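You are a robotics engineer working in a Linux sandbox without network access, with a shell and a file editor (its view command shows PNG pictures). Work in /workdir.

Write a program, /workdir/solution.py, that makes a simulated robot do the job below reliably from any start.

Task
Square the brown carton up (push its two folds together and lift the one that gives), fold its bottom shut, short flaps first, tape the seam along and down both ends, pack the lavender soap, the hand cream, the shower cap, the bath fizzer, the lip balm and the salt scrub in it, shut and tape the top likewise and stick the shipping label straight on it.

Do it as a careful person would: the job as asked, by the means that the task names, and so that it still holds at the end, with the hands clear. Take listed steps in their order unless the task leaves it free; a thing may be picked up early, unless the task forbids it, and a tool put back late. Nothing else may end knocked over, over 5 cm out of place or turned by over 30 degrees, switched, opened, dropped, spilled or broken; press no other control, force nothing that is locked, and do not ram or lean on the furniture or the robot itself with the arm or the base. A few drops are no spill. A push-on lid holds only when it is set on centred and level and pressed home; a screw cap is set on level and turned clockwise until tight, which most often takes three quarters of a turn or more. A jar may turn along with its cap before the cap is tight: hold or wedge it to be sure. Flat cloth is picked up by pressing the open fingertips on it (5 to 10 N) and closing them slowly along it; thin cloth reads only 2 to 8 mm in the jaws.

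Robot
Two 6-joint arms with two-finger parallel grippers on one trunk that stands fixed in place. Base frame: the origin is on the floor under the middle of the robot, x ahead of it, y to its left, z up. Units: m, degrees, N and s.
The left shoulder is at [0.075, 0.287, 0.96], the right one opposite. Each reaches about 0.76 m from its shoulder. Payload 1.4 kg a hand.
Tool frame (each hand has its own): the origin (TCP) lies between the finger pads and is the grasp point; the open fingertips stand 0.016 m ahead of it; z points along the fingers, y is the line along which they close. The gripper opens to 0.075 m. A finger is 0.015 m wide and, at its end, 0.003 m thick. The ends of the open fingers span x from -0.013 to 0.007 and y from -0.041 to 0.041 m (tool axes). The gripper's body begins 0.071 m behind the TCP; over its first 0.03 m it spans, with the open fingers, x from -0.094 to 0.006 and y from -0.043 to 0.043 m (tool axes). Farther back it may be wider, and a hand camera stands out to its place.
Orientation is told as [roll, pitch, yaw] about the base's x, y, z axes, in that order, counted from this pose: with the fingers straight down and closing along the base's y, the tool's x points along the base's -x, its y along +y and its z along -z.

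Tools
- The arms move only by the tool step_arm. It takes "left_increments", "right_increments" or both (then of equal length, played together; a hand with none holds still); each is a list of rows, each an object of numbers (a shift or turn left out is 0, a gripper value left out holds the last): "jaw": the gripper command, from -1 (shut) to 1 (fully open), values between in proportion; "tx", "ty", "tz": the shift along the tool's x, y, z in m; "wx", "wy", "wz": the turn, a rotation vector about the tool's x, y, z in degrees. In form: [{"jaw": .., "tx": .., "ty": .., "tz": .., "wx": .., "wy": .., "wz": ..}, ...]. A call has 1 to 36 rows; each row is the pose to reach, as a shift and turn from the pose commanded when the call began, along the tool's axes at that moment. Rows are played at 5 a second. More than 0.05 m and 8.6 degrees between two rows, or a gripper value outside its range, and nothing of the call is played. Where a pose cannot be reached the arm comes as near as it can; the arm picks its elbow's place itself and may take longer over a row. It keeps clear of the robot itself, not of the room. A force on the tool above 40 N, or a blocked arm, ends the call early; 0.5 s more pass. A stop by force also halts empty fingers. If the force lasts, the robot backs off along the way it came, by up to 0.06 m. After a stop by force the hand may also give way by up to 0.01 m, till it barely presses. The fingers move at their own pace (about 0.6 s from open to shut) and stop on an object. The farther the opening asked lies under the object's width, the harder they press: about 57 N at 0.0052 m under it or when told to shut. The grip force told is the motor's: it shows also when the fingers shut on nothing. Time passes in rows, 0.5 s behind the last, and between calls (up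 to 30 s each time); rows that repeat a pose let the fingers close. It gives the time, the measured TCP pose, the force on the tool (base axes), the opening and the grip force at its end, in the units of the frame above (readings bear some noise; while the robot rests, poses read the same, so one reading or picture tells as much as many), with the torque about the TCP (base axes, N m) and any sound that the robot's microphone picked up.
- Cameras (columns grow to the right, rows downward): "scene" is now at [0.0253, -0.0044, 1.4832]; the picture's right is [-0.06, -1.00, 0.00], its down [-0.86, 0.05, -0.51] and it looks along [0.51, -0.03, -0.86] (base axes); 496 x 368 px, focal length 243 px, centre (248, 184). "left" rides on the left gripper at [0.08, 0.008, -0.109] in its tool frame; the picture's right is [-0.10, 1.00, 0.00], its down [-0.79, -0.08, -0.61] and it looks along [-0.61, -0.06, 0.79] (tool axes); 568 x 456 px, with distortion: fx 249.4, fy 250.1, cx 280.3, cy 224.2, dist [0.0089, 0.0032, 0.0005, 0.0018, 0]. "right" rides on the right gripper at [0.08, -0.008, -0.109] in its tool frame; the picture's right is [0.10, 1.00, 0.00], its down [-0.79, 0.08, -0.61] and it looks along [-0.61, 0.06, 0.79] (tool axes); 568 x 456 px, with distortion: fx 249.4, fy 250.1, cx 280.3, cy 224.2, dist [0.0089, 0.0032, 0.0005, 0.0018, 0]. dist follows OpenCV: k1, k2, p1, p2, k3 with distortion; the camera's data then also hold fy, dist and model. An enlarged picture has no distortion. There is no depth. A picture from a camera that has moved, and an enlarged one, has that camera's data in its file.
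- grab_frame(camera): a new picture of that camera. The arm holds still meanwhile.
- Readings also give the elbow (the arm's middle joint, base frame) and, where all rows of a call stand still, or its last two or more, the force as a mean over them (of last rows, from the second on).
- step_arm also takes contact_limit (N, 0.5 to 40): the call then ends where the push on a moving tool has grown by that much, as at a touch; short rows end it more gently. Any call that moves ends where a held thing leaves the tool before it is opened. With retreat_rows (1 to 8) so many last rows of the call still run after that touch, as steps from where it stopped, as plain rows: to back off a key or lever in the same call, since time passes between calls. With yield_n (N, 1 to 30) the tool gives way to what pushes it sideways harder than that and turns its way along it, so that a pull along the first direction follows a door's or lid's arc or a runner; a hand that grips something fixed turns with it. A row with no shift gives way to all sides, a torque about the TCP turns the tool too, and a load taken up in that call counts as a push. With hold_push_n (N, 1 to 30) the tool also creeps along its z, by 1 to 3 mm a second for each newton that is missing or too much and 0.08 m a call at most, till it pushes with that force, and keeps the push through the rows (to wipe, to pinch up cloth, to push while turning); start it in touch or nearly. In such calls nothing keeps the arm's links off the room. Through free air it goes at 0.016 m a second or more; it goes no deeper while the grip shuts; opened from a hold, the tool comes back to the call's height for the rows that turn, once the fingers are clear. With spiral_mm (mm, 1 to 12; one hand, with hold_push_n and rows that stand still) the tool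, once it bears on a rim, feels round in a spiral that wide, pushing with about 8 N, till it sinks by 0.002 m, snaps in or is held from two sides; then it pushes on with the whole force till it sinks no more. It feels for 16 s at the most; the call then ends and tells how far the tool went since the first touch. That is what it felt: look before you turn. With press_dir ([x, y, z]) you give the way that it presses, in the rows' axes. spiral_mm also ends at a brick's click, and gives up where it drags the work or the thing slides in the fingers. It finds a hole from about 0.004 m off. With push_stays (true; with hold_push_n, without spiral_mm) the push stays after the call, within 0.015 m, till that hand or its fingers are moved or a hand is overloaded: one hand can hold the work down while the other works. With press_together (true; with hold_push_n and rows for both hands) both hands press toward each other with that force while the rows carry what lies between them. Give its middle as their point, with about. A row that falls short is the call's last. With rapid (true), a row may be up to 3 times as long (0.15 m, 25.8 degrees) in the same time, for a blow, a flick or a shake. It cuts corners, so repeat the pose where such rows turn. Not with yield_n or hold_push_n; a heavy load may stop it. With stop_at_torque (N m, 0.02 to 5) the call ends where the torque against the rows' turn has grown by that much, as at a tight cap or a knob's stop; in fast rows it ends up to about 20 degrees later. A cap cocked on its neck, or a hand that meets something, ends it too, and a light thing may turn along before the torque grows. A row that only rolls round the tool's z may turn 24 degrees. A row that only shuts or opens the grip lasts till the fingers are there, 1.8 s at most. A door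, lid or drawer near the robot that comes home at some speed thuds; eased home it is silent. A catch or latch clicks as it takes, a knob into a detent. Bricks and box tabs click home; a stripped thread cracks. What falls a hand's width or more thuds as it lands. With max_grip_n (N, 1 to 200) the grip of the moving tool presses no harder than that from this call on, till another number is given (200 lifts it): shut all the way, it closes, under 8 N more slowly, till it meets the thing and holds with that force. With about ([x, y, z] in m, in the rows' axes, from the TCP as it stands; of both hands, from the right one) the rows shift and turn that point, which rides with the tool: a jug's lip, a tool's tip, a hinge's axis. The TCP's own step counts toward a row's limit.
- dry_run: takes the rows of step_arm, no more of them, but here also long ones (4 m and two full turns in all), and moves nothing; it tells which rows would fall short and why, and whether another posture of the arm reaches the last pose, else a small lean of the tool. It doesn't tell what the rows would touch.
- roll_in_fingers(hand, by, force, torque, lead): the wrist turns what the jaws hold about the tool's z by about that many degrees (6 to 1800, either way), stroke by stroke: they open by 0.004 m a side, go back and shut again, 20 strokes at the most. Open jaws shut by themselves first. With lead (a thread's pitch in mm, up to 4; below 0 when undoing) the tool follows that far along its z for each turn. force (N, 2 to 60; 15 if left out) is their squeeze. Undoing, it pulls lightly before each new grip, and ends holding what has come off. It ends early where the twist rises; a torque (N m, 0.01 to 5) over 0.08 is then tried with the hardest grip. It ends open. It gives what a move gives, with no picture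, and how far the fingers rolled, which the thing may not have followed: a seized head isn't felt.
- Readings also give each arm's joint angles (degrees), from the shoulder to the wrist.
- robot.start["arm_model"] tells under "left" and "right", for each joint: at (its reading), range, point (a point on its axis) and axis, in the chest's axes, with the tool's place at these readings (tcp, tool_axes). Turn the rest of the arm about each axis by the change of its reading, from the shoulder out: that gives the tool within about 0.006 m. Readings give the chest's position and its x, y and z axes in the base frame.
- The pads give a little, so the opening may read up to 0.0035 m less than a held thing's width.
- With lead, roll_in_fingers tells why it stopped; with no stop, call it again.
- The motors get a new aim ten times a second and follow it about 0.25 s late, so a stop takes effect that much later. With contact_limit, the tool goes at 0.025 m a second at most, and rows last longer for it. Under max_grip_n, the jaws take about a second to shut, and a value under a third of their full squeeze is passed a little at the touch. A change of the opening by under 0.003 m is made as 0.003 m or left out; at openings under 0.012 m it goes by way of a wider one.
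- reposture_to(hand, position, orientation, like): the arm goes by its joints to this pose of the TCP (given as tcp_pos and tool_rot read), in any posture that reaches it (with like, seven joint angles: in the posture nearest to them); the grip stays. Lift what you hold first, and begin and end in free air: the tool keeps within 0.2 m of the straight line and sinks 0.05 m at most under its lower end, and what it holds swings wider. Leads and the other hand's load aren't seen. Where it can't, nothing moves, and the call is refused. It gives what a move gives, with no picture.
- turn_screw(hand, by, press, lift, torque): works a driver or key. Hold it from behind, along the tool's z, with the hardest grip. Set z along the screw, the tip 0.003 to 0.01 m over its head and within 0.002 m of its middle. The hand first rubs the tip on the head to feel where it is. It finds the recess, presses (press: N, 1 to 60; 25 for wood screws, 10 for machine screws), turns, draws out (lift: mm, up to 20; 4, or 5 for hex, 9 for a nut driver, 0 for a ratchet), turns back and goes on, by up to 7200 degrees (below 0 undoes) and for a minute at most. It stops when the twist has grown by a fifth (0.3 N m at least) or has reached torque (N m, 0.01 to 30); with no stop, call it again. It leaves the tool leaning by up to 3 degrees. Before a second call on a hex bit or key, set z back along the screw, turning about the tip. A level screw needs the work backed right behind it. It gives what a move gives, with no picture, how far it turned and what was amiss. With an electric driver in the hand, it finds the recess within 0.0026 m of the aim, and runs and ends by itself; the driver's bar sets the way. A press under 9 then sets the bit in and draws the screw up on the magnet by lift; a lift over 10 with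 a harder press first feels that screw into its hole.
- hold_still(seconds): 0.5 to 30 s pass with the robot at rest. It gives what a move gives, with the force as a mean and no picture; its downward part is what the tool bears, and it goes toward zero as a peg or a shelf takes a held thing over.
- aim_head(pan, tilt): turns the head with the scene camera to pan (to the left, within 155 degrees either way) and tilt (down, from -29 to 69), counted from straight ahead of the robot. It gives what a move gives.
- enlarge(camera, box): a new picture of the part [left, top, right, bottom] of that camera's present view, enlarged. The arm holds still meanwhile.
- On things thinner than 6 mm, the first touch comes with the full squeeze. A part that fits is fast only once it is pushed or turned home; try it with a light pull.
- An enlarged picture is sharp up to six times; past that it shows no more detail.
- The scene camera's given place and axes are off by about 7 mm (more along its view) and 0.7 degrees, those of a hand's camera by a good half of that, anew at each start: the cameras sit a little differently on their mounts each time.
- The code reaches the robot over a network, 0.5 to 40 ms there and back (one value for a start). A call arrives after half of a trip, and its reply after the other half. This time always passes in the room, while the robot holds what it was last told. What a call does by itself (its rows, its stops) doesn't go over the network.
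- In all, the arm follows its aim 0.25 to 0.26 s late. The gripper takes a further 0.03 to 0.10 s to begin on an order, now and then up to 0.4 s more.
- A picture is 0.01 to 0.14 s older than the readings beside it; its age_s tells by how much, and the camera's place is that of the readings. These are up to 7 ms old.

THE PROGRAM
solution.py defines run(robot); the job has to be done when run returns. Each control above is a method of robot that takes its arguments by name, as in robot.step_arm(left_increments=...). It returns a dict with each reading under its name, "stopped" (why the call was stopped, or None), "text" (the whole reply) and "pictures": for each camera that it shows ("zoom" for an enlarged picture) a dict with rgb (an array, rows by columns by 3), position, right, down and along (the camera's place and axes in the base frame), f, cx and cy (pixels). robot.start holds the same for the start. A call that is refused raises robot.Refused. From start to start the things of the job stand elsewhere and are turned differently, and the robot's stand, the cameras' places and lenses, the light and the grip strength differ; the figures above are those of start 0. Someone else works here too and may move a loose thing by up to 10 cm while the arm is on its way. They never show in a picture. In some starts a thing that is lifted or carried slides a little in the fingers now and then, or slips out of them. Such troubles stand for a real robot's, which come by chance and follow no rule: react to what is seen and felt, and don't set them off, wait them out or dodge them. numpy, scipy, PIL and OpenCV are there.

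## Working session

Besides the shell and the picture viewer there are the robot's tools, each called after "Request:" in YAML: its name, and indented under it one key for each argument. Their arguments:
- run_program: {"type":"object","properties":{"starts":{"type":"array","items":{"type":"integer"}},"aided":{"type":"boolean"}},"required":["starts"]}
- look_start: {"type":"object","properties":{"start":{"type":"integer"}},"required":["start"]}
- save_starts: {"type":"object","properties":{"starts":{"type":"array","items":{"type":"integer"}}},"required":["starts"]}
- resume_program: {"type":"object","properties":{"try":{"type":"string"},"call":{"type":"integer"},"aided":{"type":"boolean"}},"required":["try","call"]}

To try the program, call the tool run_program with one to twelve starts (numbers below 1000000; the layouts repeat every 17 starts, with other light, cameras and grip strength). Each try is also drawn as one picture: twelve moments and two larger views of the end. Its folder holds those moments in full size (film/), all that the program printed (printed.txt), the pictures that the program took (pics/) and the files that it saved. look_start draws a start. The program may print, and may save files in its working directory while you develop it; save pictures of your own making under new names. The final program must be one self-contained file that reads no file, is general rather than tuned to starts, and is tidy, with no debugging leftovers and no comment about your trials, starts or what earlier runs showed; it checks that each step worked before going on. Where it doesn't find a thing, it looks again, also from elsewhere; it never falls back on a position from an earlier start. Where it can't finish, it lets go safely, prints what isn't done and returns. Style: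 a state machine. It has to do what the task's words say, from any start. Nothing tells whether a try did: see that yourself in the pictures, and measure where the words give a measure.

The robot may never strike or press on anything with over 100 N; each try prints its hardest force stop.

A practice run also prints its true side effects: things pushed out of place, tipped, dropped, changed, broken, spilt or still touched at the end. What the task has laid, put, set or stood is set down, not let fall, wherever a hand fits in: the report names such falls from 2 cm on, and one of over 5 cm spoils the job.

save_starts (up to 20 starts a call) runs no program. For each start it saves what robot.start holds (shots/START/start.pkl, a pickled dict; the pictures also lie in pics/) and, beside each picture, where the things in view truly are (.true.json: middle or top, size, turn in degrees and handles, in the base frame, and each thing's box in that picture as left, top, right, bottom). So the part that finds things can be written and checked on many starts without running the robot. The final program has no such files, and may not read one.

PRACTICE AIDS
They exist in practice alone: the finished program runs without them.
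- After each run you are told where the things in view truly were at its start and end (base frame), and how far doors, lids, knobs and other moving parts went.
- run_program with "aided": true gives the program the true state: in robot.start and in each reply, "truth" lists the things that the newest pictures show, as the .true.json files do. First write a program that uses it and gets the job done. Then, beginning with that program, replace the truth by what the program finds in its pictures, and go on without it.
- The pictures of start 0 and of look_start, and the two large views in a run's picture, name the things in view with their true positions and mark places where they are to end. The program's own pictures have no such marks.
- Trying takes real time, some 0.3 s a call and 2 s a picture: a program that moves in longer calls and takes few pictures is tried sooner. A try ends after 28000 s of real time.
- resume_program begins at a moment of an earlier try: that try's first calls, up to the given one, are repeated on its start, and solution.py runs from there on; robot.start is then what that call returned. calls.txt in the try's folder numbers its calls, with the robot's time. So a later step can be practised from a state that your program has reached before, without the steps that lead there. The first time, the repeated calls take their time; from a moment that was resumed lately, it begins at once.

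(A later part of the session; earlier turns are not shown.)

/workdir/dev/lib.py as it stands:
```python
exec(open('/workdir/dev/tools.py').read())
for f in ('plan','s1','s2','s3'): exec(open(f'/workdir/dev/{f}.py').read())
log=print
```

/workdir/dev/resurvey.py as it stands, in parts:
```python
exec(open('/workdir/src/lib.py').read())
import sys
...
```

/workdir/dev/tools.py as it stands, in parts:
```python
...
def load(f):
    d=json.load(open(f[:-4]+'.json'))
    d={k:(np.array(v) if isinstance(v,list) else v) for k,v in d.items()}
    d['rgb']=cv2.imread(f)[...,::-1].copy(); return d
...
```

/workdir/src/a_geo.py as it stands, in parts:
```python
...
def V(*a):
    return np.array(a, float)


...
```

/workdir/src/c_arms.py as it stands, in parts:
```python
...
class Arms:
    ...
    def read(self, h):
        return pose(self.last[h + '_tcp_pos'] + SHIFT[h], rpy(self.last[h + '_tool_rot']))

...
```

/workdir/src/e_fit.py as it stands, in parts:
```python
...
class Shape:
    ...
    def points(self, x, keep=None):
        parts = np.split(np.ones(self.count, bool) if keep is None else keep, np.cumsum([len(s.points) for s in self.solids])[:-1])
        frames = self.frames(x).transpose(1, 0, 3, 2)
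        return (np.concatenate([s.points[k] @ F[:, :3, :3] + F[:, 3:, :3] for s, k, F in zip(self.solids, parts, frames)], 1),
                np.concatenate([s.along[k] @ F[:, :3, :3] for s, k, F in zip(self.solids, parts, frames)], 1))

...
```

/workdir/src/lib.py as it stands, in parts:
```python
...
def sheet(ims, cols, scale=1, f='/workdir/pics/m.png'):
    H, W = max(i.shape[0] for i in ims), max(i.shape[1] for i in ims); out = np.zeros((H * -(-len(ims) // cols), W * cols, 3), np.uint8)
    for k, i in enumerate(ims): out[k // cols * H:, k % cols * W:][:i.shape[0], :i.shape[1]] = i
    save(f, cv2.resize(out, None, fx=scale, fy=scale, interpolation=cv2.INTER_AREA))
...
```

```bash
cd /workdir; cat dev/s1.py dev/s2.py; cat src/lib.py; cat last.sh
```

```text
def tip(p, R, side=0.0):
    """Tool pose whose fingertip (or the one at tool y = side) is at p."""
    return pose(np.asarray(p, float) - R @ V(0, side, 0.016), R)
def tip_of(T, side=0.0): return at(T, [0, side, 0.016])
def carton_frame(g):
    t = g.truth['brown carton']; c = t['centre']
    return pose([c[0], c[1], TABLE], turn(Z, t['yaw'] + 90))
def touch(g, h, d, dist, limit=4):
    r = g.go(**{h: shifted(g.cmd[h], np.asarray(d) * dist)}, v=0.02, contact_limit=limit)
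    return bool(r['stopped'])
def park(g):
    g.call('aim_head', pan=0, tilt=55)
    g.swing(PARK['left'], PARK['right'])
def drag(g, C, D):
    spots = {'left': V(0, 0.08, 0.008), 'right': V(0, -0.13, 0.012)}
    def hands(F, up): return [tip(at(F, spots[h]) + Z * up, F[:3, :3] @ turn(X, -30 * SIDE[h]) @ turn(Y, -10) @ R0) for h in HANDS]
    g.swing(*hands(C, 0.12), jaws={h: -1 for h in HANDS})
    g.go(*hands(C, 0.012))
    drop = {}
    for h, T in zip(HANDS, hands(C, 0)):
        touch(g, h, -Z, 0.025, 3); drop[h] = g.tcp(h)[:3, 3] - T[:3, 3]
    g.show('pressed')
    pull = [unit(b[:3, 3] - a[:3, 3] + 1e-9) for a, b in zip(hands(C, 0), hands(D, 0))]
    way = [[loaded(h, shifted(T, drop[h]), 3 * d - 6 * Z) for h, T, d in zip(HANDS, hands(blend(C, D, s), 0), pull)] for s in np.linspace(0, 1, 5)]
    both(g, way, v=0.06, w=15, rest=1); g.show('dragged')
    g.go(*[shifted(T, drop[h]) for h, T in zip(HANDS, hands(D, 0.004))], v=0.03)
    g.go(*hands(D, 0.08))
def lean(C, deg): return axes(turn(C[:3, 0], deg) @ -Z, x=-C[:3, 0])
def corner(th):
    t = np.radians(th)
    return V(0, -0.11 - 0.15 * np.cos(t), 0.0035 + 0.15 * np.sin(t))
def square(g, C, shift, F0=30):
    ex, ey = C[:3, 0], C[:3, 1]
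    def L(y, z): return tip(at(C, [0, y, z]), lean(C, -35))
    def Rt(y, z, deg=5): return tip(at(C, [0, y, z]), lean(C, deg))
    def where(h): return at(inv(C), tip_of(g.tcp(h)))
    g.go(L(0.128, 0.07), Rt(-0.28, 0.07), jaws={'left': -1, 'right': -1})
    g.go(L(0.128, 0.012), Rt(-0.28, 0.012), v=0.1)
    z0 = {}
    for h in HANDS:
        touch(g, h, -Z, 0.025); z0[h] = where(h)[2]
    log('table', z0)
    zl, zr = z0['left'] + 0.0015, z0['right'] + 0.004
    cl, cr = zl, zr
    g.go(L(0.125, cl + 0.006), Rt(-0.277, cr + 0.006), v=0.05)
    for k in range(3):
        g.go(L(0.125 - 0.004 * k, cl), Rt(-0.277 + 0.004 * k, cr), v=0.05)
        cl += 0.7 * (zl - where('left')[2]); cr += 0.7 * (zr - where('right')[2])
    g.go(L(0.108, cl), Rt(-0.26, cr), v=0.03, rest=1); log('in', where('left'), where('right'), g.force('left'), g.force('right'))
    def stage(th, F, part=0, up=0, back=0):
        y = shift * part; t = np.radians(th)
        under = np.interp(th, [10, 50, 105, 135], [0.005, 0.012, 0.012, 0.026])
        p = corner(th) + turn(X, min(-12, 90 - th)) @ V(0, -np.interp(th, [0, 60], [0.002, 0.006]), -under)
        A = tip(at(C, [0, 0.11 + y + up * 0.4 + back, cl + up]), lean(C, -35 - 25 * part)); B = Rt(p[1] + y, p[2] + cr - 0.004)
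        return loaded('left', A, -ey * F - Z * F * 0.05), loaded('right', B, ey * F - Z * np.interp(th, [5, 90, 135], [0, 3, 4]))
    for seq in (((2, F0),), ((5, F0), (9, F0 * 0.9), (15, 20)), ((25, 14), (40, 10), (55, 7), (70, 6, 0, 0.002), (85, 5, 0, 0.012)), ((92, 5, 0.5, 0.015), (100, 4, 1, 0.015)), ((110, 4, 1, 0.015, 0.003), (118, 3, 1, 0.015, 0.006)), ((126, 2, 1, 0.015, 0.015), (136, 1, 1, 0.015, 0.03))):
        both(g, [stage(*s) for s in seq], v=0.06, rest=1); log(seq[-1], where('left'), where('right'), g.force('left'), g.force('right'))
        snap(g, at(C, [0, -0.03, 0.06]))
    g.go(None, [stage(t, 0, 1)[1] for t in (122, 110, 97, 85, 70)], v=0.08)
    g.go(shifted(g.cmd['left'], ey * 0.02 + Z * 0.08), shifted(g.cmd['right'], -ey * 0.04)); snap(g, at(C, [0, -0.03, 0.06]))
def fork(C, th, W=0.045, deg=22):
    t, l = np.radians(max(th, 90 - deg)), np.radians(deg)
    dy = W * np.cos(l) - 0.0035 / np.sin(t) + (W * np.sin(l) - 0.0035) / np.tan(t)
    return tip(at(C, corner(th) + V(0, dy, 0.0035)), lean(C, deg), W / 2)
def overbend(g, C, th0):
    ey = C[:3, 1]; A = tip(at(C, [0, 0.115, 0.008]), lean(C, -40))
    F = fork(C, th0)
    g.go(shifted(A, ey * 0.02 + Z * 0.02), shifted(F, Z * 0.03 - ey * 0.015), jaws={'right': 0.045 / 0.0375 - 1})
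    g.go([shifted(A, ey * 0.01), A], [shifted(F, Z * 0.003 - ey * 0.012), F], v=0.06); snap(g, at(C, [0, -0.03, 0.06]))
    def stage(th, H, N): return loaded('right', fork(C, th), ey * H - Z * N)
    g.go(None, [stage(t, 4, np.interp(t, [70, 100], [1, 7])) for t in np.linspace(th0 + 8, 104, 5)], v=0.08, rest=1); g.show('104'); snap(g, at(C, [0, -0.03, 0.06]))
    g.go([shifted(A, ey * 0.05 + Z * 0.03), shifted(A, ey * 0.12 + Z * 0.13)], v=0.12)
    g.go(None, [stage(t, 0, 7) for t in (112, 120, 128, 135)], v=0.06, rest=1); g.show('135'); snap(g, at(C, [0, -0.03, 0.06]))
    g.go(None, [stage(t, 0, n) for t, n in ((125, 3), (112, 3), (100, 2), (90, 0), (80, -6), (72, -12))], v=0.06); g.show('80')
    g.go(None, shifted(g.cmd['right'], Z * 0.04 - ey * 0.06)); snap(g, at(C, [0, -0.03, 0.06]))
def true_base(g):
    M = true_middle(g); th = np.radians(180 - g.truth['brown carton back wall']['now'])
    p = at(M, [0, 0.075 * np.cos(th), 0]); p[2] = TABLE
    return pose(p, M[:3, :3]), np.degrees(th)
def true_frame(g):
    i = g.truth['brown carton inside']; C = pose([*i['top'][:2], TABLE], turn(Z, i['yaw'] + 90))
    return shifted(C, C[:3, 0] * 0.0445)
def true_middle(g):
    seen = {t['name'][13:]: t for t in g.fresh if t['name'].startswith('brown carton')}
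    w = seen['back wall']; ex = -np.array(w['axis']); ex *= np.sign(ex[0]); th = np.radians(180 - w['now'])
    R = axes(Z, x=ex)
    return pose(np.array(w['centre']) + R @ V(0, 0.075 * np.cos(th), -0.075 * np.sin(th) - 0.00175), R)
def clasp(M, phase, off=0.0, force=0.0, slope=33):
    """Both tools with their open fingertips on the end walls of a carton whose middle is the frame M."""
    out = []
    for h in HANDS:
        s = SIDE[h]
        R = M[:3, :3] @ turn(Y, phase) @ axes([0, -s * np.cos(np.radians(slope)), -np.sin(np.radians(slope))], x=Z)
        T = tip(at(M, [0, s * (0.1155 + off), 0]), R)
        out.append(loaded(h, T, -s * force * M[:3, 1]) if force else T)
    return out
def both(g, way, **kw): return g.go([w[0] for w in way], [w[1] for w in way], **kw)
def quarter(g, A, B, sense=1, F=8):
    p0, p1 = (-55, 35)[::sense]
    g.swing(*clasp(shifted(A, Z * 0.08), p0, 0.05), jaws={h: 0.6 for h in HANDS})
    both(g, [clasp(A, p0, 0.035), clasp(A, p0, 0.012)], v=0.1)
    off = -0.004
    for k in range(5):
        both(g, [clasp(A, p0, off, F)], v=0.03, rest=2)
        got = (g.force('left') - g.force('right')) @ A[:3, 1] / 2; log('off', off, got, np.linalg.norm(tip_of(g.tcp('left')) - tip_of(g.tcp('right'))))
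        if got > F - 1.5: break
        off -= np.clip((F - got) * 0.0005, 0.002, 0.005)
    g.show('clasp'); snap(g, A[:3, 3])
    way = []
    for s in np.linspace(0, 1, 10):
        M = blend(A, B, s); M[2, 3] = TABLE + 0.17
        way.append(clasp(M, p0 + (p1 - p0) * s, off, F))
    both(g, way, v=0.1, w=30, rest=1); g.show('turned'); snap(g, B[:3, 3])
    both(g, [clasp(B, p1, off, F)], v=0.04, rest=1); g.show('down'); snap(g, B[:3, 3])
    both(g, [clasp(B, p1, off), clasp(B, p1, 0.04)], v=0.05); snap(g, B[:3, 3])

def tube(M): return [block(M, (-0.128, -0.13, -0.08), (0.128, 0.13, 0.08))]
def stand_up(g, M, th, S):
    """M: middle of the lying tube; S: frame on the table under the standing carton, x along the seam."""
    t = np.radians(th); h = 'right'
    W = M @ pose([0, -0.075 * np.cos(t), 0.075 * np.sin(t) + 0.00175])
    def G(depth, slope=0, up=0): return pose([-0.1255, -0.02, up], turn(Y, slope)) @ tip([depth, 0, 0], turn(Z, 10) @ axes(X, x=-Y))
    travel(g, 'left', PARK['left'], tube(M))
    travel(g, h, W @ G(-0.03, 42, 0.008), tube(M), jaw=0.5)
    check(h, [W @ G(0.022, 42, 0.008)], width=0.056)
    g.go(None, W @ G(0.022, 42, 0.008), v=0.08, rest=1); g.show('in', [h]); snap(g, M[:3, 3])
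    for w, up in ((0.04, 0.014), (0.025, 0.025), (0, 0.045)):
        g.go(None, W @ G(0.022, 42, up), v=0.03, jaws={h: w / 0.0375 - 1}, rest=2); g.show('grip', [h]); snap(g, M[:3, 3])
    E = S @ pose([0, -0.075 * np.sin(t) - 0.00175, 0.1255], np.column_stack([-Z, X, -Y]))
    A = W @ G(0.022, 42) @ inv(G(0.022)); way = []
    for s in np.linspace(0, 1, 7):
        U = blend(A, E, s)
        low = at(U, [[x, y, z] for x in (-0.126, 0.126) for y in (-0.11, 0.14) for z in (0, -0.155)])[:, 2].min()
        way.append(shifted(U, Z * (TABLE + 0.03 - low)) @ G(0.022))
    check(h, way)
    g.go(None, way[:3], v=0.1, w=35); snap(g, M[:3, 3])
    g.go(None, way[3:], v=0.12, w=35); snap(g, S[:3, 3] + Z * 0.12)
    g.go(None, E @ G(0.022), v=0.04, rest=1); g.show('down', [h]); snap(g, S[:3, 3] + Z * 0.12)
    g.grip(h, 0.03)
    g.go(None, E @ G(-0.02), v=0.08)
    travel(g, h, PARK[h], [block(S, (-0.13, -0.085, 0), (0.13, 0.085, 0.252))]); snap(g, S[:3, 3] + Z * 0.12)
import glob, json
for f in sorted(glob.glob('/workdir/src/[a-z]_*.py')) + ['/workdir/src/dev_rig.py']: exec(open(f).read())
exec(open('/workdir/dev/tools.py').read().split('\n', 1)[1])
log = print
def as_view(d):
    v = View.__new__(View); v.__dict__.update(d); v.nearest = None; v.tints = {}; return v
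def cal(run):
    views, shots, mount = pickle.load(open(f'/workdir/runs/{run}/cal.pkl', 'rb')); return [as_view(v) for v in views], shots, mount
def sheet(ims, cols, scale=1, f='/workdir/pics/m.png'):
    H, W = max(i.shape[0] for i in ims), max(i.shape[1] for i in ims); out = np.zeros((H * -(-len(ims) // cols), W * cols, 3), np.uint8)
    for k, i in enumerate(ims): out[k // cols * H:, k % cols * W:][:i.shape[0], :i.shape[1]] = i
    save(f, cv2.resize(out, None, fx=scale, fy=scale, interpolation=cv2.INTER_AREA))
class FakeG:
    def correct(self, h, shift, zero): SHIFT[h] += shift; ZERO[h] += zero
def recal(run):
    for h in HANDS: SHIFT[h] *= 0; ZERO[h] *= 0
    views, shots, mount = cal(run); e = Eyes.__new__(Eyes); e.g = FakeG(); e.mount = mount; e.whole = as_view(views[0].__dict__); e.solve(views, shots)
    for v, T in zip(views, [e.whole.T] * 4 + [fk(h, q + ZERO[h]) @ e.mount[h] for h, q in shots]): v.T, v.eye = T, T[:3, 3]
    e.views = views; return e
def six(D): return f'{(D[:3,3]*1000).round(1)} {np.degrees(rotvec(D[:3,:3])).round(2)}'
def gauge(views,T):
    tr=truths(T); items=[]; names=[n for n in ('gun','carton','tray','feeder') if n in tr]
    for v in views:
        for n in names:
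            shape,y=tr[n]; k=shape.visible(v,y,[tr[m] for m in names if m!=n]); k[::2]=False
            if k.sum()>20: items.append((v,*[a[0] for a in shape.points(y[None],k)]))
    rng=np.random.default_rng(0); g=np.zeros(6); w=V(*[.006]*3,*[.012]*3); C=pose([.45,.1,.75])
    for blur in np.geomspace(.01,.001,14):
        rows=g+w*rng.normal(size=(250,6)); G=np.array([C@nudge(r)@inv(C) for r in rows]); RT=G[:,:3,:3].transpose(0,2,1)
        tot=sum(v.match(p@RT+G[:,None,:3,3],d@RT,blur).sum(1) for v,p,d in items); b=rows[np.argsort(-tot)[:20]]; g,w=b.mean(0),.7*b.std(0)+.4*w
    return C@nudge(g)@inv(C),six(nudge(g)),(tot.max()/sum(len(p) for _,p,_ in items)).round(2)

def survey(run):
    views, truth, head, mount, zero = pickle.load(open(f'/workdir/runs/{run}/survey.pkl', 'rb')); return [as_view(v) for v in views], truth
def overlay(view, *pairs, scale=2, crop=False):
    im = cv2.resize(view.rgb, None, fx=scale, fy=scale, interpolation=cv2.INTER_CUBIC); allp = []
    for shape, x in pairs:
        seen = shape.visible(view, V(*x)); P, D = shape.points(V(*x)[None], seen)
        if not seen.any(): continue
        for p, m in zip((view.pixel(P[0]) + .5) * scale - .5, view.match(P, D, 0)[0]):
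            cv2.circle(im, tuple((p * 8).round().astype(int)), 9, (0, 255, 0) if m > .3 else (255, 0, 255), -1, cv2.LINE_AA, 3); allp.append(p)
    if crop and allp:
        lo, hi = np.maximum(np.min(allp, 0) - 25, 0).astype(int), (np.max(allp, 0) + 25).astype(int); im = im[lo[1]:hi[1], lo[0]:hi[0]]
    return np.ascontiguousarray(im)
def truths(T):
    out = {}
    if 'brown carton' in T: c = T['brown carton']; out['carton'] = CARTON[LYING], V(*c['centre'][:2], c['yaw'] + 90, 2, *[0] * 8)
    if 'red tape gun' in T: t = T['red tape gun']; out['gun'] = GUN, spot_of(flat(*t['centre'][:2], t['yaw']) @ pose([0.1393, -0.05, 0]))
    if 'shipping label' in T: t = T['shipping label']; out['feeder'] = FEEDER, V(*t['centre'][:2], t['yaw'] + 90)
    if 'gift tray' in T: t = T['gift tray']; out['tray'] = TRAY, V(*t['centre'][:2], t['yaw'])
    if 'carton leaflet' in T: t = T['carton leaflet']; out['leaflet'] = LEAFLET, spot_of(flat(*t['centre'][:2], t['yaw'] + 90) @ pose([-.0965, 0, 0]))
    return out
def survey2(run):
    vs, T, hs, G, c = pickle.load(open(f'/workdir/runs/{run}/survey2.pkl', 'rb')); return [as_view(v) for v in vs], T, [as_view(v) for v in hs], G
def best_views(views, shape, x, n):
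    return sorted(views, key=lambda v: -shape.visible(v, x).sum() / np.linalg.norm(v.eye - V(*x[:2], TABLE)))[:n]
HEAD11 = nudge(np.r_[V(10.7, -9, 15.7) / 1000, np.radians([-.73, .52, -.14])])
def true_carton(T, way):
    T = {t['name'][13:]: t for t in T if t['name'].startswith('brown carton')}
    def now(n, d=0): return T[n]['now'] if n in T else d
    th = now('left wall', now('right wall', 180 - now('back wall', 90))); c = T.get('')
    order = {STANDING: 'left front right back', UPRIGHT: 'right front left back', LYING: 'left back right front'}[way].split()
    ends = ('top', 'bottom') if way == UPRIGHT else ('bottom', 'top')
    fl = [now(f'{n} {e} flap', 90 * (way == UPRIGHT and e == 'bottom')) for e in ends for n in order]
    if way == LYING: return V(*c['centre'][:2], c['yaw'] + 90, th, *fl) if c else None
    if way == UPRIGHT and 'inside' in T: return V(*T['inside']['top'][:2], wrap(T['inside']['yaw'] - 30, 180) + 30, 90, *fl)
    if not c: return None
    R = turn(Z, c['yaw'] + 180 * (way == STANDING)); return V(*(V(*c['centre'][:2]) + (R @ V(-0.075 * cos(th), -0.075 * sin(th) - 0.00175, 0))[:2]), c['yaw'] + 180 * (way == STANDING), th, *fl)
def old_views(run):
    tr = [(n, T) for n, k, T in each(run, 'truth') if k == 'enlarge']; fs = sorted(glob.glob(f'/workdir/runs/{run}/pics/*zoom.png'))[-len(tr):]
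    st = {d['n']: d for d in each(run, 'states')} if os.path.exists(f'/workdir/runs/{run}/states.pkl') else {}
    for (n, T), f in zip(tr, fs):
        pic = load(f); arms = np.zeros((0, 3)), np.zeros(0)
        if n - 1 in st: arms = [np.concatenate(p) for p in zip(*[arm_at(h, shifted(st[n - 1]['aim'][h], V(.01, -.002, .004)), .03) for h in HANDS])]
        yield n, View(pic, given_pose(pic) @ HEAD11, arms), T
#!/bin/bash
# usage: last.sh cols scale [skip] ; prints log + montage of program's pictures
cd /workdir; R=$(ls -d runs/* | sort -V | tail -1); echo $R; date; cat $R/log.txt
python3 mont.py pics/m.png ${1:-4} ${2:-1} $(ls $R/pics/*.png | grep -v '/000_' | tail -n +${3:-1} | head -${4:-100})
```

```bash
cd /workdir; python3 -c "
import pickle,numpy as np
np.set_printoptions(precision=3,suppress=True,linewidth=200)
L=pickle.load(open('dev/lay2.pkl','rb'))
for k in sorted(L): print(k,*[f'{n[:4]} {np.array(v)[:3]}' for n,v in L[k].items()])
"; ls runs | tail -30; ls shots
```

```text
0 cart [ 0.478  0.149 21.   ] gun [ 0.629  0.427 -7.   ] feed [0.653 0.327 1.   ] tray [  0.507  -0.262 122.   ] leaf [ 0.892  0.102 -8.403]
1 feed [ 0.645  0.304 -6.   ] tray [  0.472  -0.298 -96.   ] gun [0.611 0.415 6.32 ] cart [  0.493   0.103 -16.111] leaf [0.821 0.122 3.43 ]
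2 cart [  0.447   0.26  -22.   ] gun [0.53  0.549 5.   ] feed [ 0.593  0.422 -8.   ] tray [ 0.448 -0.232 60.   ] leaf [  0.775   0.128 -10.   ]
3 cart [ 0.395  0.261 11.   ] gun [0.49  0.466 3.   ] feed [0.543 0.332 8.   ] tray [   0.353   -0.213 -171.   ] leaf [  0.719   0.161 -11.   ]
4 cart [0.382 0.049 6.   ] gun [ 0.55   0.327 -5.   ] feed [ 0.536  0.187 10.   ] tray [  0.354  -0.331 -90.   ] leaf [ 0.707  0.016 -4.   ]
5 feed [ 0.637  0.308 12.   ] gun [ 0.62   0.41  -0.095] cart [ 0.45   0.137 -7.81 ] tray [ 0.452 -0.306 71.494] leaf [ 0.852  0.196 -9.167]
6 feed [ 0.64   0.229 21.   ] tray [ 0.443 -0.377 22.   ] gun [ 0.612  0.354 -5.171] cart [  0.442   0.113 -21.051] leaf [ 0.848 -0.048 11.261]
7 cart [0.478 0.2   2.   ] gun [ 0.634  0.366 -7.   ] feed [ 0.651  0.266 -3.   ] tray [  0.447  -0.268 131.   ] leaf [ 0.857  0.033 -1.827]
8 cart [ 0.396  0.1   22.   ] gun [ 0.559  0.439 10.   ] feed [ 0.605  0.296 -3.   ] tray [ 0.432 -0.314 87.   ] leaf [0.804 0.12  1.527]
9 gun [  0.513   0.401 -11.   ] feed [ 0.543  0.267 -8.   ] tray [   0.367   -0.28  -110.   ] cart [ 0.383  0.167 16.032] leaf [0.782 0.09  0.448]
10 feed [ 0.603  0.25  -4.   ] tray [ 0.432 -0.309 71.   ] gun [0.608 0.372 2.356] cart [  0.427   0.095 -11.58 ] leaf [ 0.757  0.05  -0.351]
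11 cart [ 0.426  0.148 11.   ] gun [0.581 0.361 1.   ] feed [ 0.589  0.221 -9.   ] tray [ 0.391 -0.342 -4.   ] leaf [ 0.741 -0.015  8.   ]
12 feed [ 0.64   0.334 -9.   ] tray [  0.41   -0.257 -23.   ] gun [ 0.632  0.453 -7.156] cart [  0.495   0.181 -25.98 ] leaf [ 0.817  0.089 -3.859]
13 feed [ 0.588  0.37  -3.   ] gun [ 0.61   0.186 23.989] cart [0.434 0.161 3.989] tray [ 0.385 -0.243  0.467] leaf [  0.774   0.064 -18.94 ]
14 feed [ 0.636  0.352 -4.   ] gun [ 0.651  0.455 -0.354] cart [ 0.442  0.276 -4.917] tray [ 0.466 -0.231 40.286] leaf [ 0.823  0.064 13.39 ]
15 cart [0.29 0.23 0.  ] feed [0.489 0.355 0.   ] gun [0.454 0.47  1.929] tray [ 0.299 -0.174 -0.528] leaf [ 0.681  0.145 -0.603]
16 feed [0.643 0.271 5.   ] tray [ 0.465 -0.326 37.   ] gun [0.629 0.399 4.423] cart [ 0.458  0.143 26.041] leaf [0.862 0.02  3.046]
048_start11
049_start11
050_start11
051_start11
052_start11
053_start11
054_start11
055_start11
056_start11
057_start11
058_start11
059_start11
060_start11
061_start11
062_start11
063_start11
064_start11
065_start11
066_start11
067_start11
068_start11
069_start11
070_start0
070_start11
070_start3
070_start4
071_start11
071_start2
071_start4
071_start7
0
1
10
11
12
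13
14
15
16
2
3
4
5
6
7
8
9
```

View /workdir/start0/pics/000_scene.png

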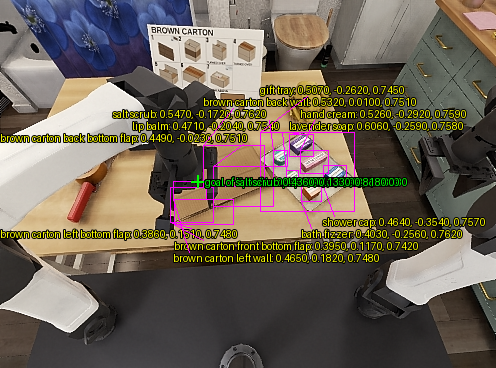

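```bash
cd /workdir; cat dev/tools.py | head -30; cat > /tmp/top.py <<'E'
exec(open('/workdir/src/lib.py').read())
L=pickle.load(open('/workdir/dev/lay2.pkl','rb'))
L[13]['gun']=V(.56,.5,0); L[13]['leaflet'][2]=-8
pickle.dump(L,open('/workdir/dev/lay2.pkl','wb'))
SH={'carton':CARTON[LYING],'gun':GUN,'feeder':FEEDER,'tray':TRAY,'leaflet':LEAFLET}
ims=[]
for k in sorted(L):
    im=np.full((270,370,3),255,np.uint8)
    px=lambda p:(int(210-p[1]*300),int(290-p[0]*300))
    for x in np.arange(.1,1,.1): cv2.line(im,px((x,-1)),px((x,1)),(225,225,225))
    for y in np.arange(-.5,.8,.1): cv2.line(im,px((0,y)),px((1,y)),(150,150,150) if abs(y)<.01 else (225,225,225))
    for n,x in L[k].items():
        for p in SH[n].points(V(*x)[None])[0][0]: cv2.circle(im,px(p),1,{'carton':(160,110,40),'gun':(220,0,0),'feeder':(0,0,0),'tray':(0,140,0),'leaflet':(0,0,220)}[n],-1)
    e=L[k]['leaflet'][0]-.55; cv2.line(im,px((e,-1)),px((e,1)),(200,0,200))
    cv2.drawMarker(im,px((.39,.02)),(0,0,0),0,10)
    cv2.putText(im,str(k),(5,20),0,.7,(0,0,0),2); ims.append(im)
sheet(ims,5)
E
python3 /tmp/top.py
```

```text
exec(open('/workdir/dev/base.py').read())
import glob
def load(f):
    d=json.load(open(f[:-4]+'.json'))
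    d={k:(np.array(v) if isinstance(v,list) else v) for k,v in d.items()}
    d['rgb']=cv2.imread(f)[...,::-1].copy(); return d
def ortho(pic,T,xr,yr,res=0.0005,grid=0.01):
    xs=np.arange(*xr,res); ys=np.arange(yr[1],yr[0],-res)
    G=np.stack([*np.meshgrid(xs,ys),np.zeros((len(ys),len(xs)))],-1)
    uv=proj(pic,at(T,G)).astype(np.float32)-0.5
    im=cv2.remap(pic['rgb'],uv[...,0],uv[...,1],cv2.INTER_CUBIC)
    if grid:
        o=im.copy()
        for x in np.arange(np.ceil(xr[0]/grid),xr[1]/grid):
            c=int(round((x*grid-xr[0])/res)); cv2.line(o,(c,0),(c,9999),(0,0,255) if x%5 else (0,255,0),1)
            if x%5==0: cv2.putText(im,'%d'%round(x*grid*1000),(c+2,12),0,0.45,(0,0,0),2); cv2.putText(o,'%d'%round(x*grid*1000),(c+2,12),0,0.45,(0,0,0),2)
        for y in np.arange(np.ceil(yr[0]/grid),yr[1]/grid):
            c=int(round((yr[1]-y*grid)/res)); cv2.line(o,(0,c),(9999,c),(0,0,255) if y%5 else (0,255,0),1)
            if y%5==0: cv2.putText(im,'%d'%round(y*grid*1000),(2,c-2),0,0.45,(0,0,0),2); cv2.putText(o,'%d'%round(y*grid*1000),(2,c-2),0,0.45,(0,0,0),2)
        im=cv2.addWeighted(im,0.7,o,0.3,0)
    return im
def save(f,im): cv2.imwrite(f,im[...,::-1])
def recs(run):
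    out=[]
    with open(f'/workdir/runs/{run}/rec.pkl','rb') as f:
        while True:
            try: out.append(pickle.load(f))
            except EOFError: return out
def lastrun(): return sorted(os.listdir('/workdir/runs'))[-1]
def plots(grid,f='/workdir/pics/m.png',W=250,H=180):
```

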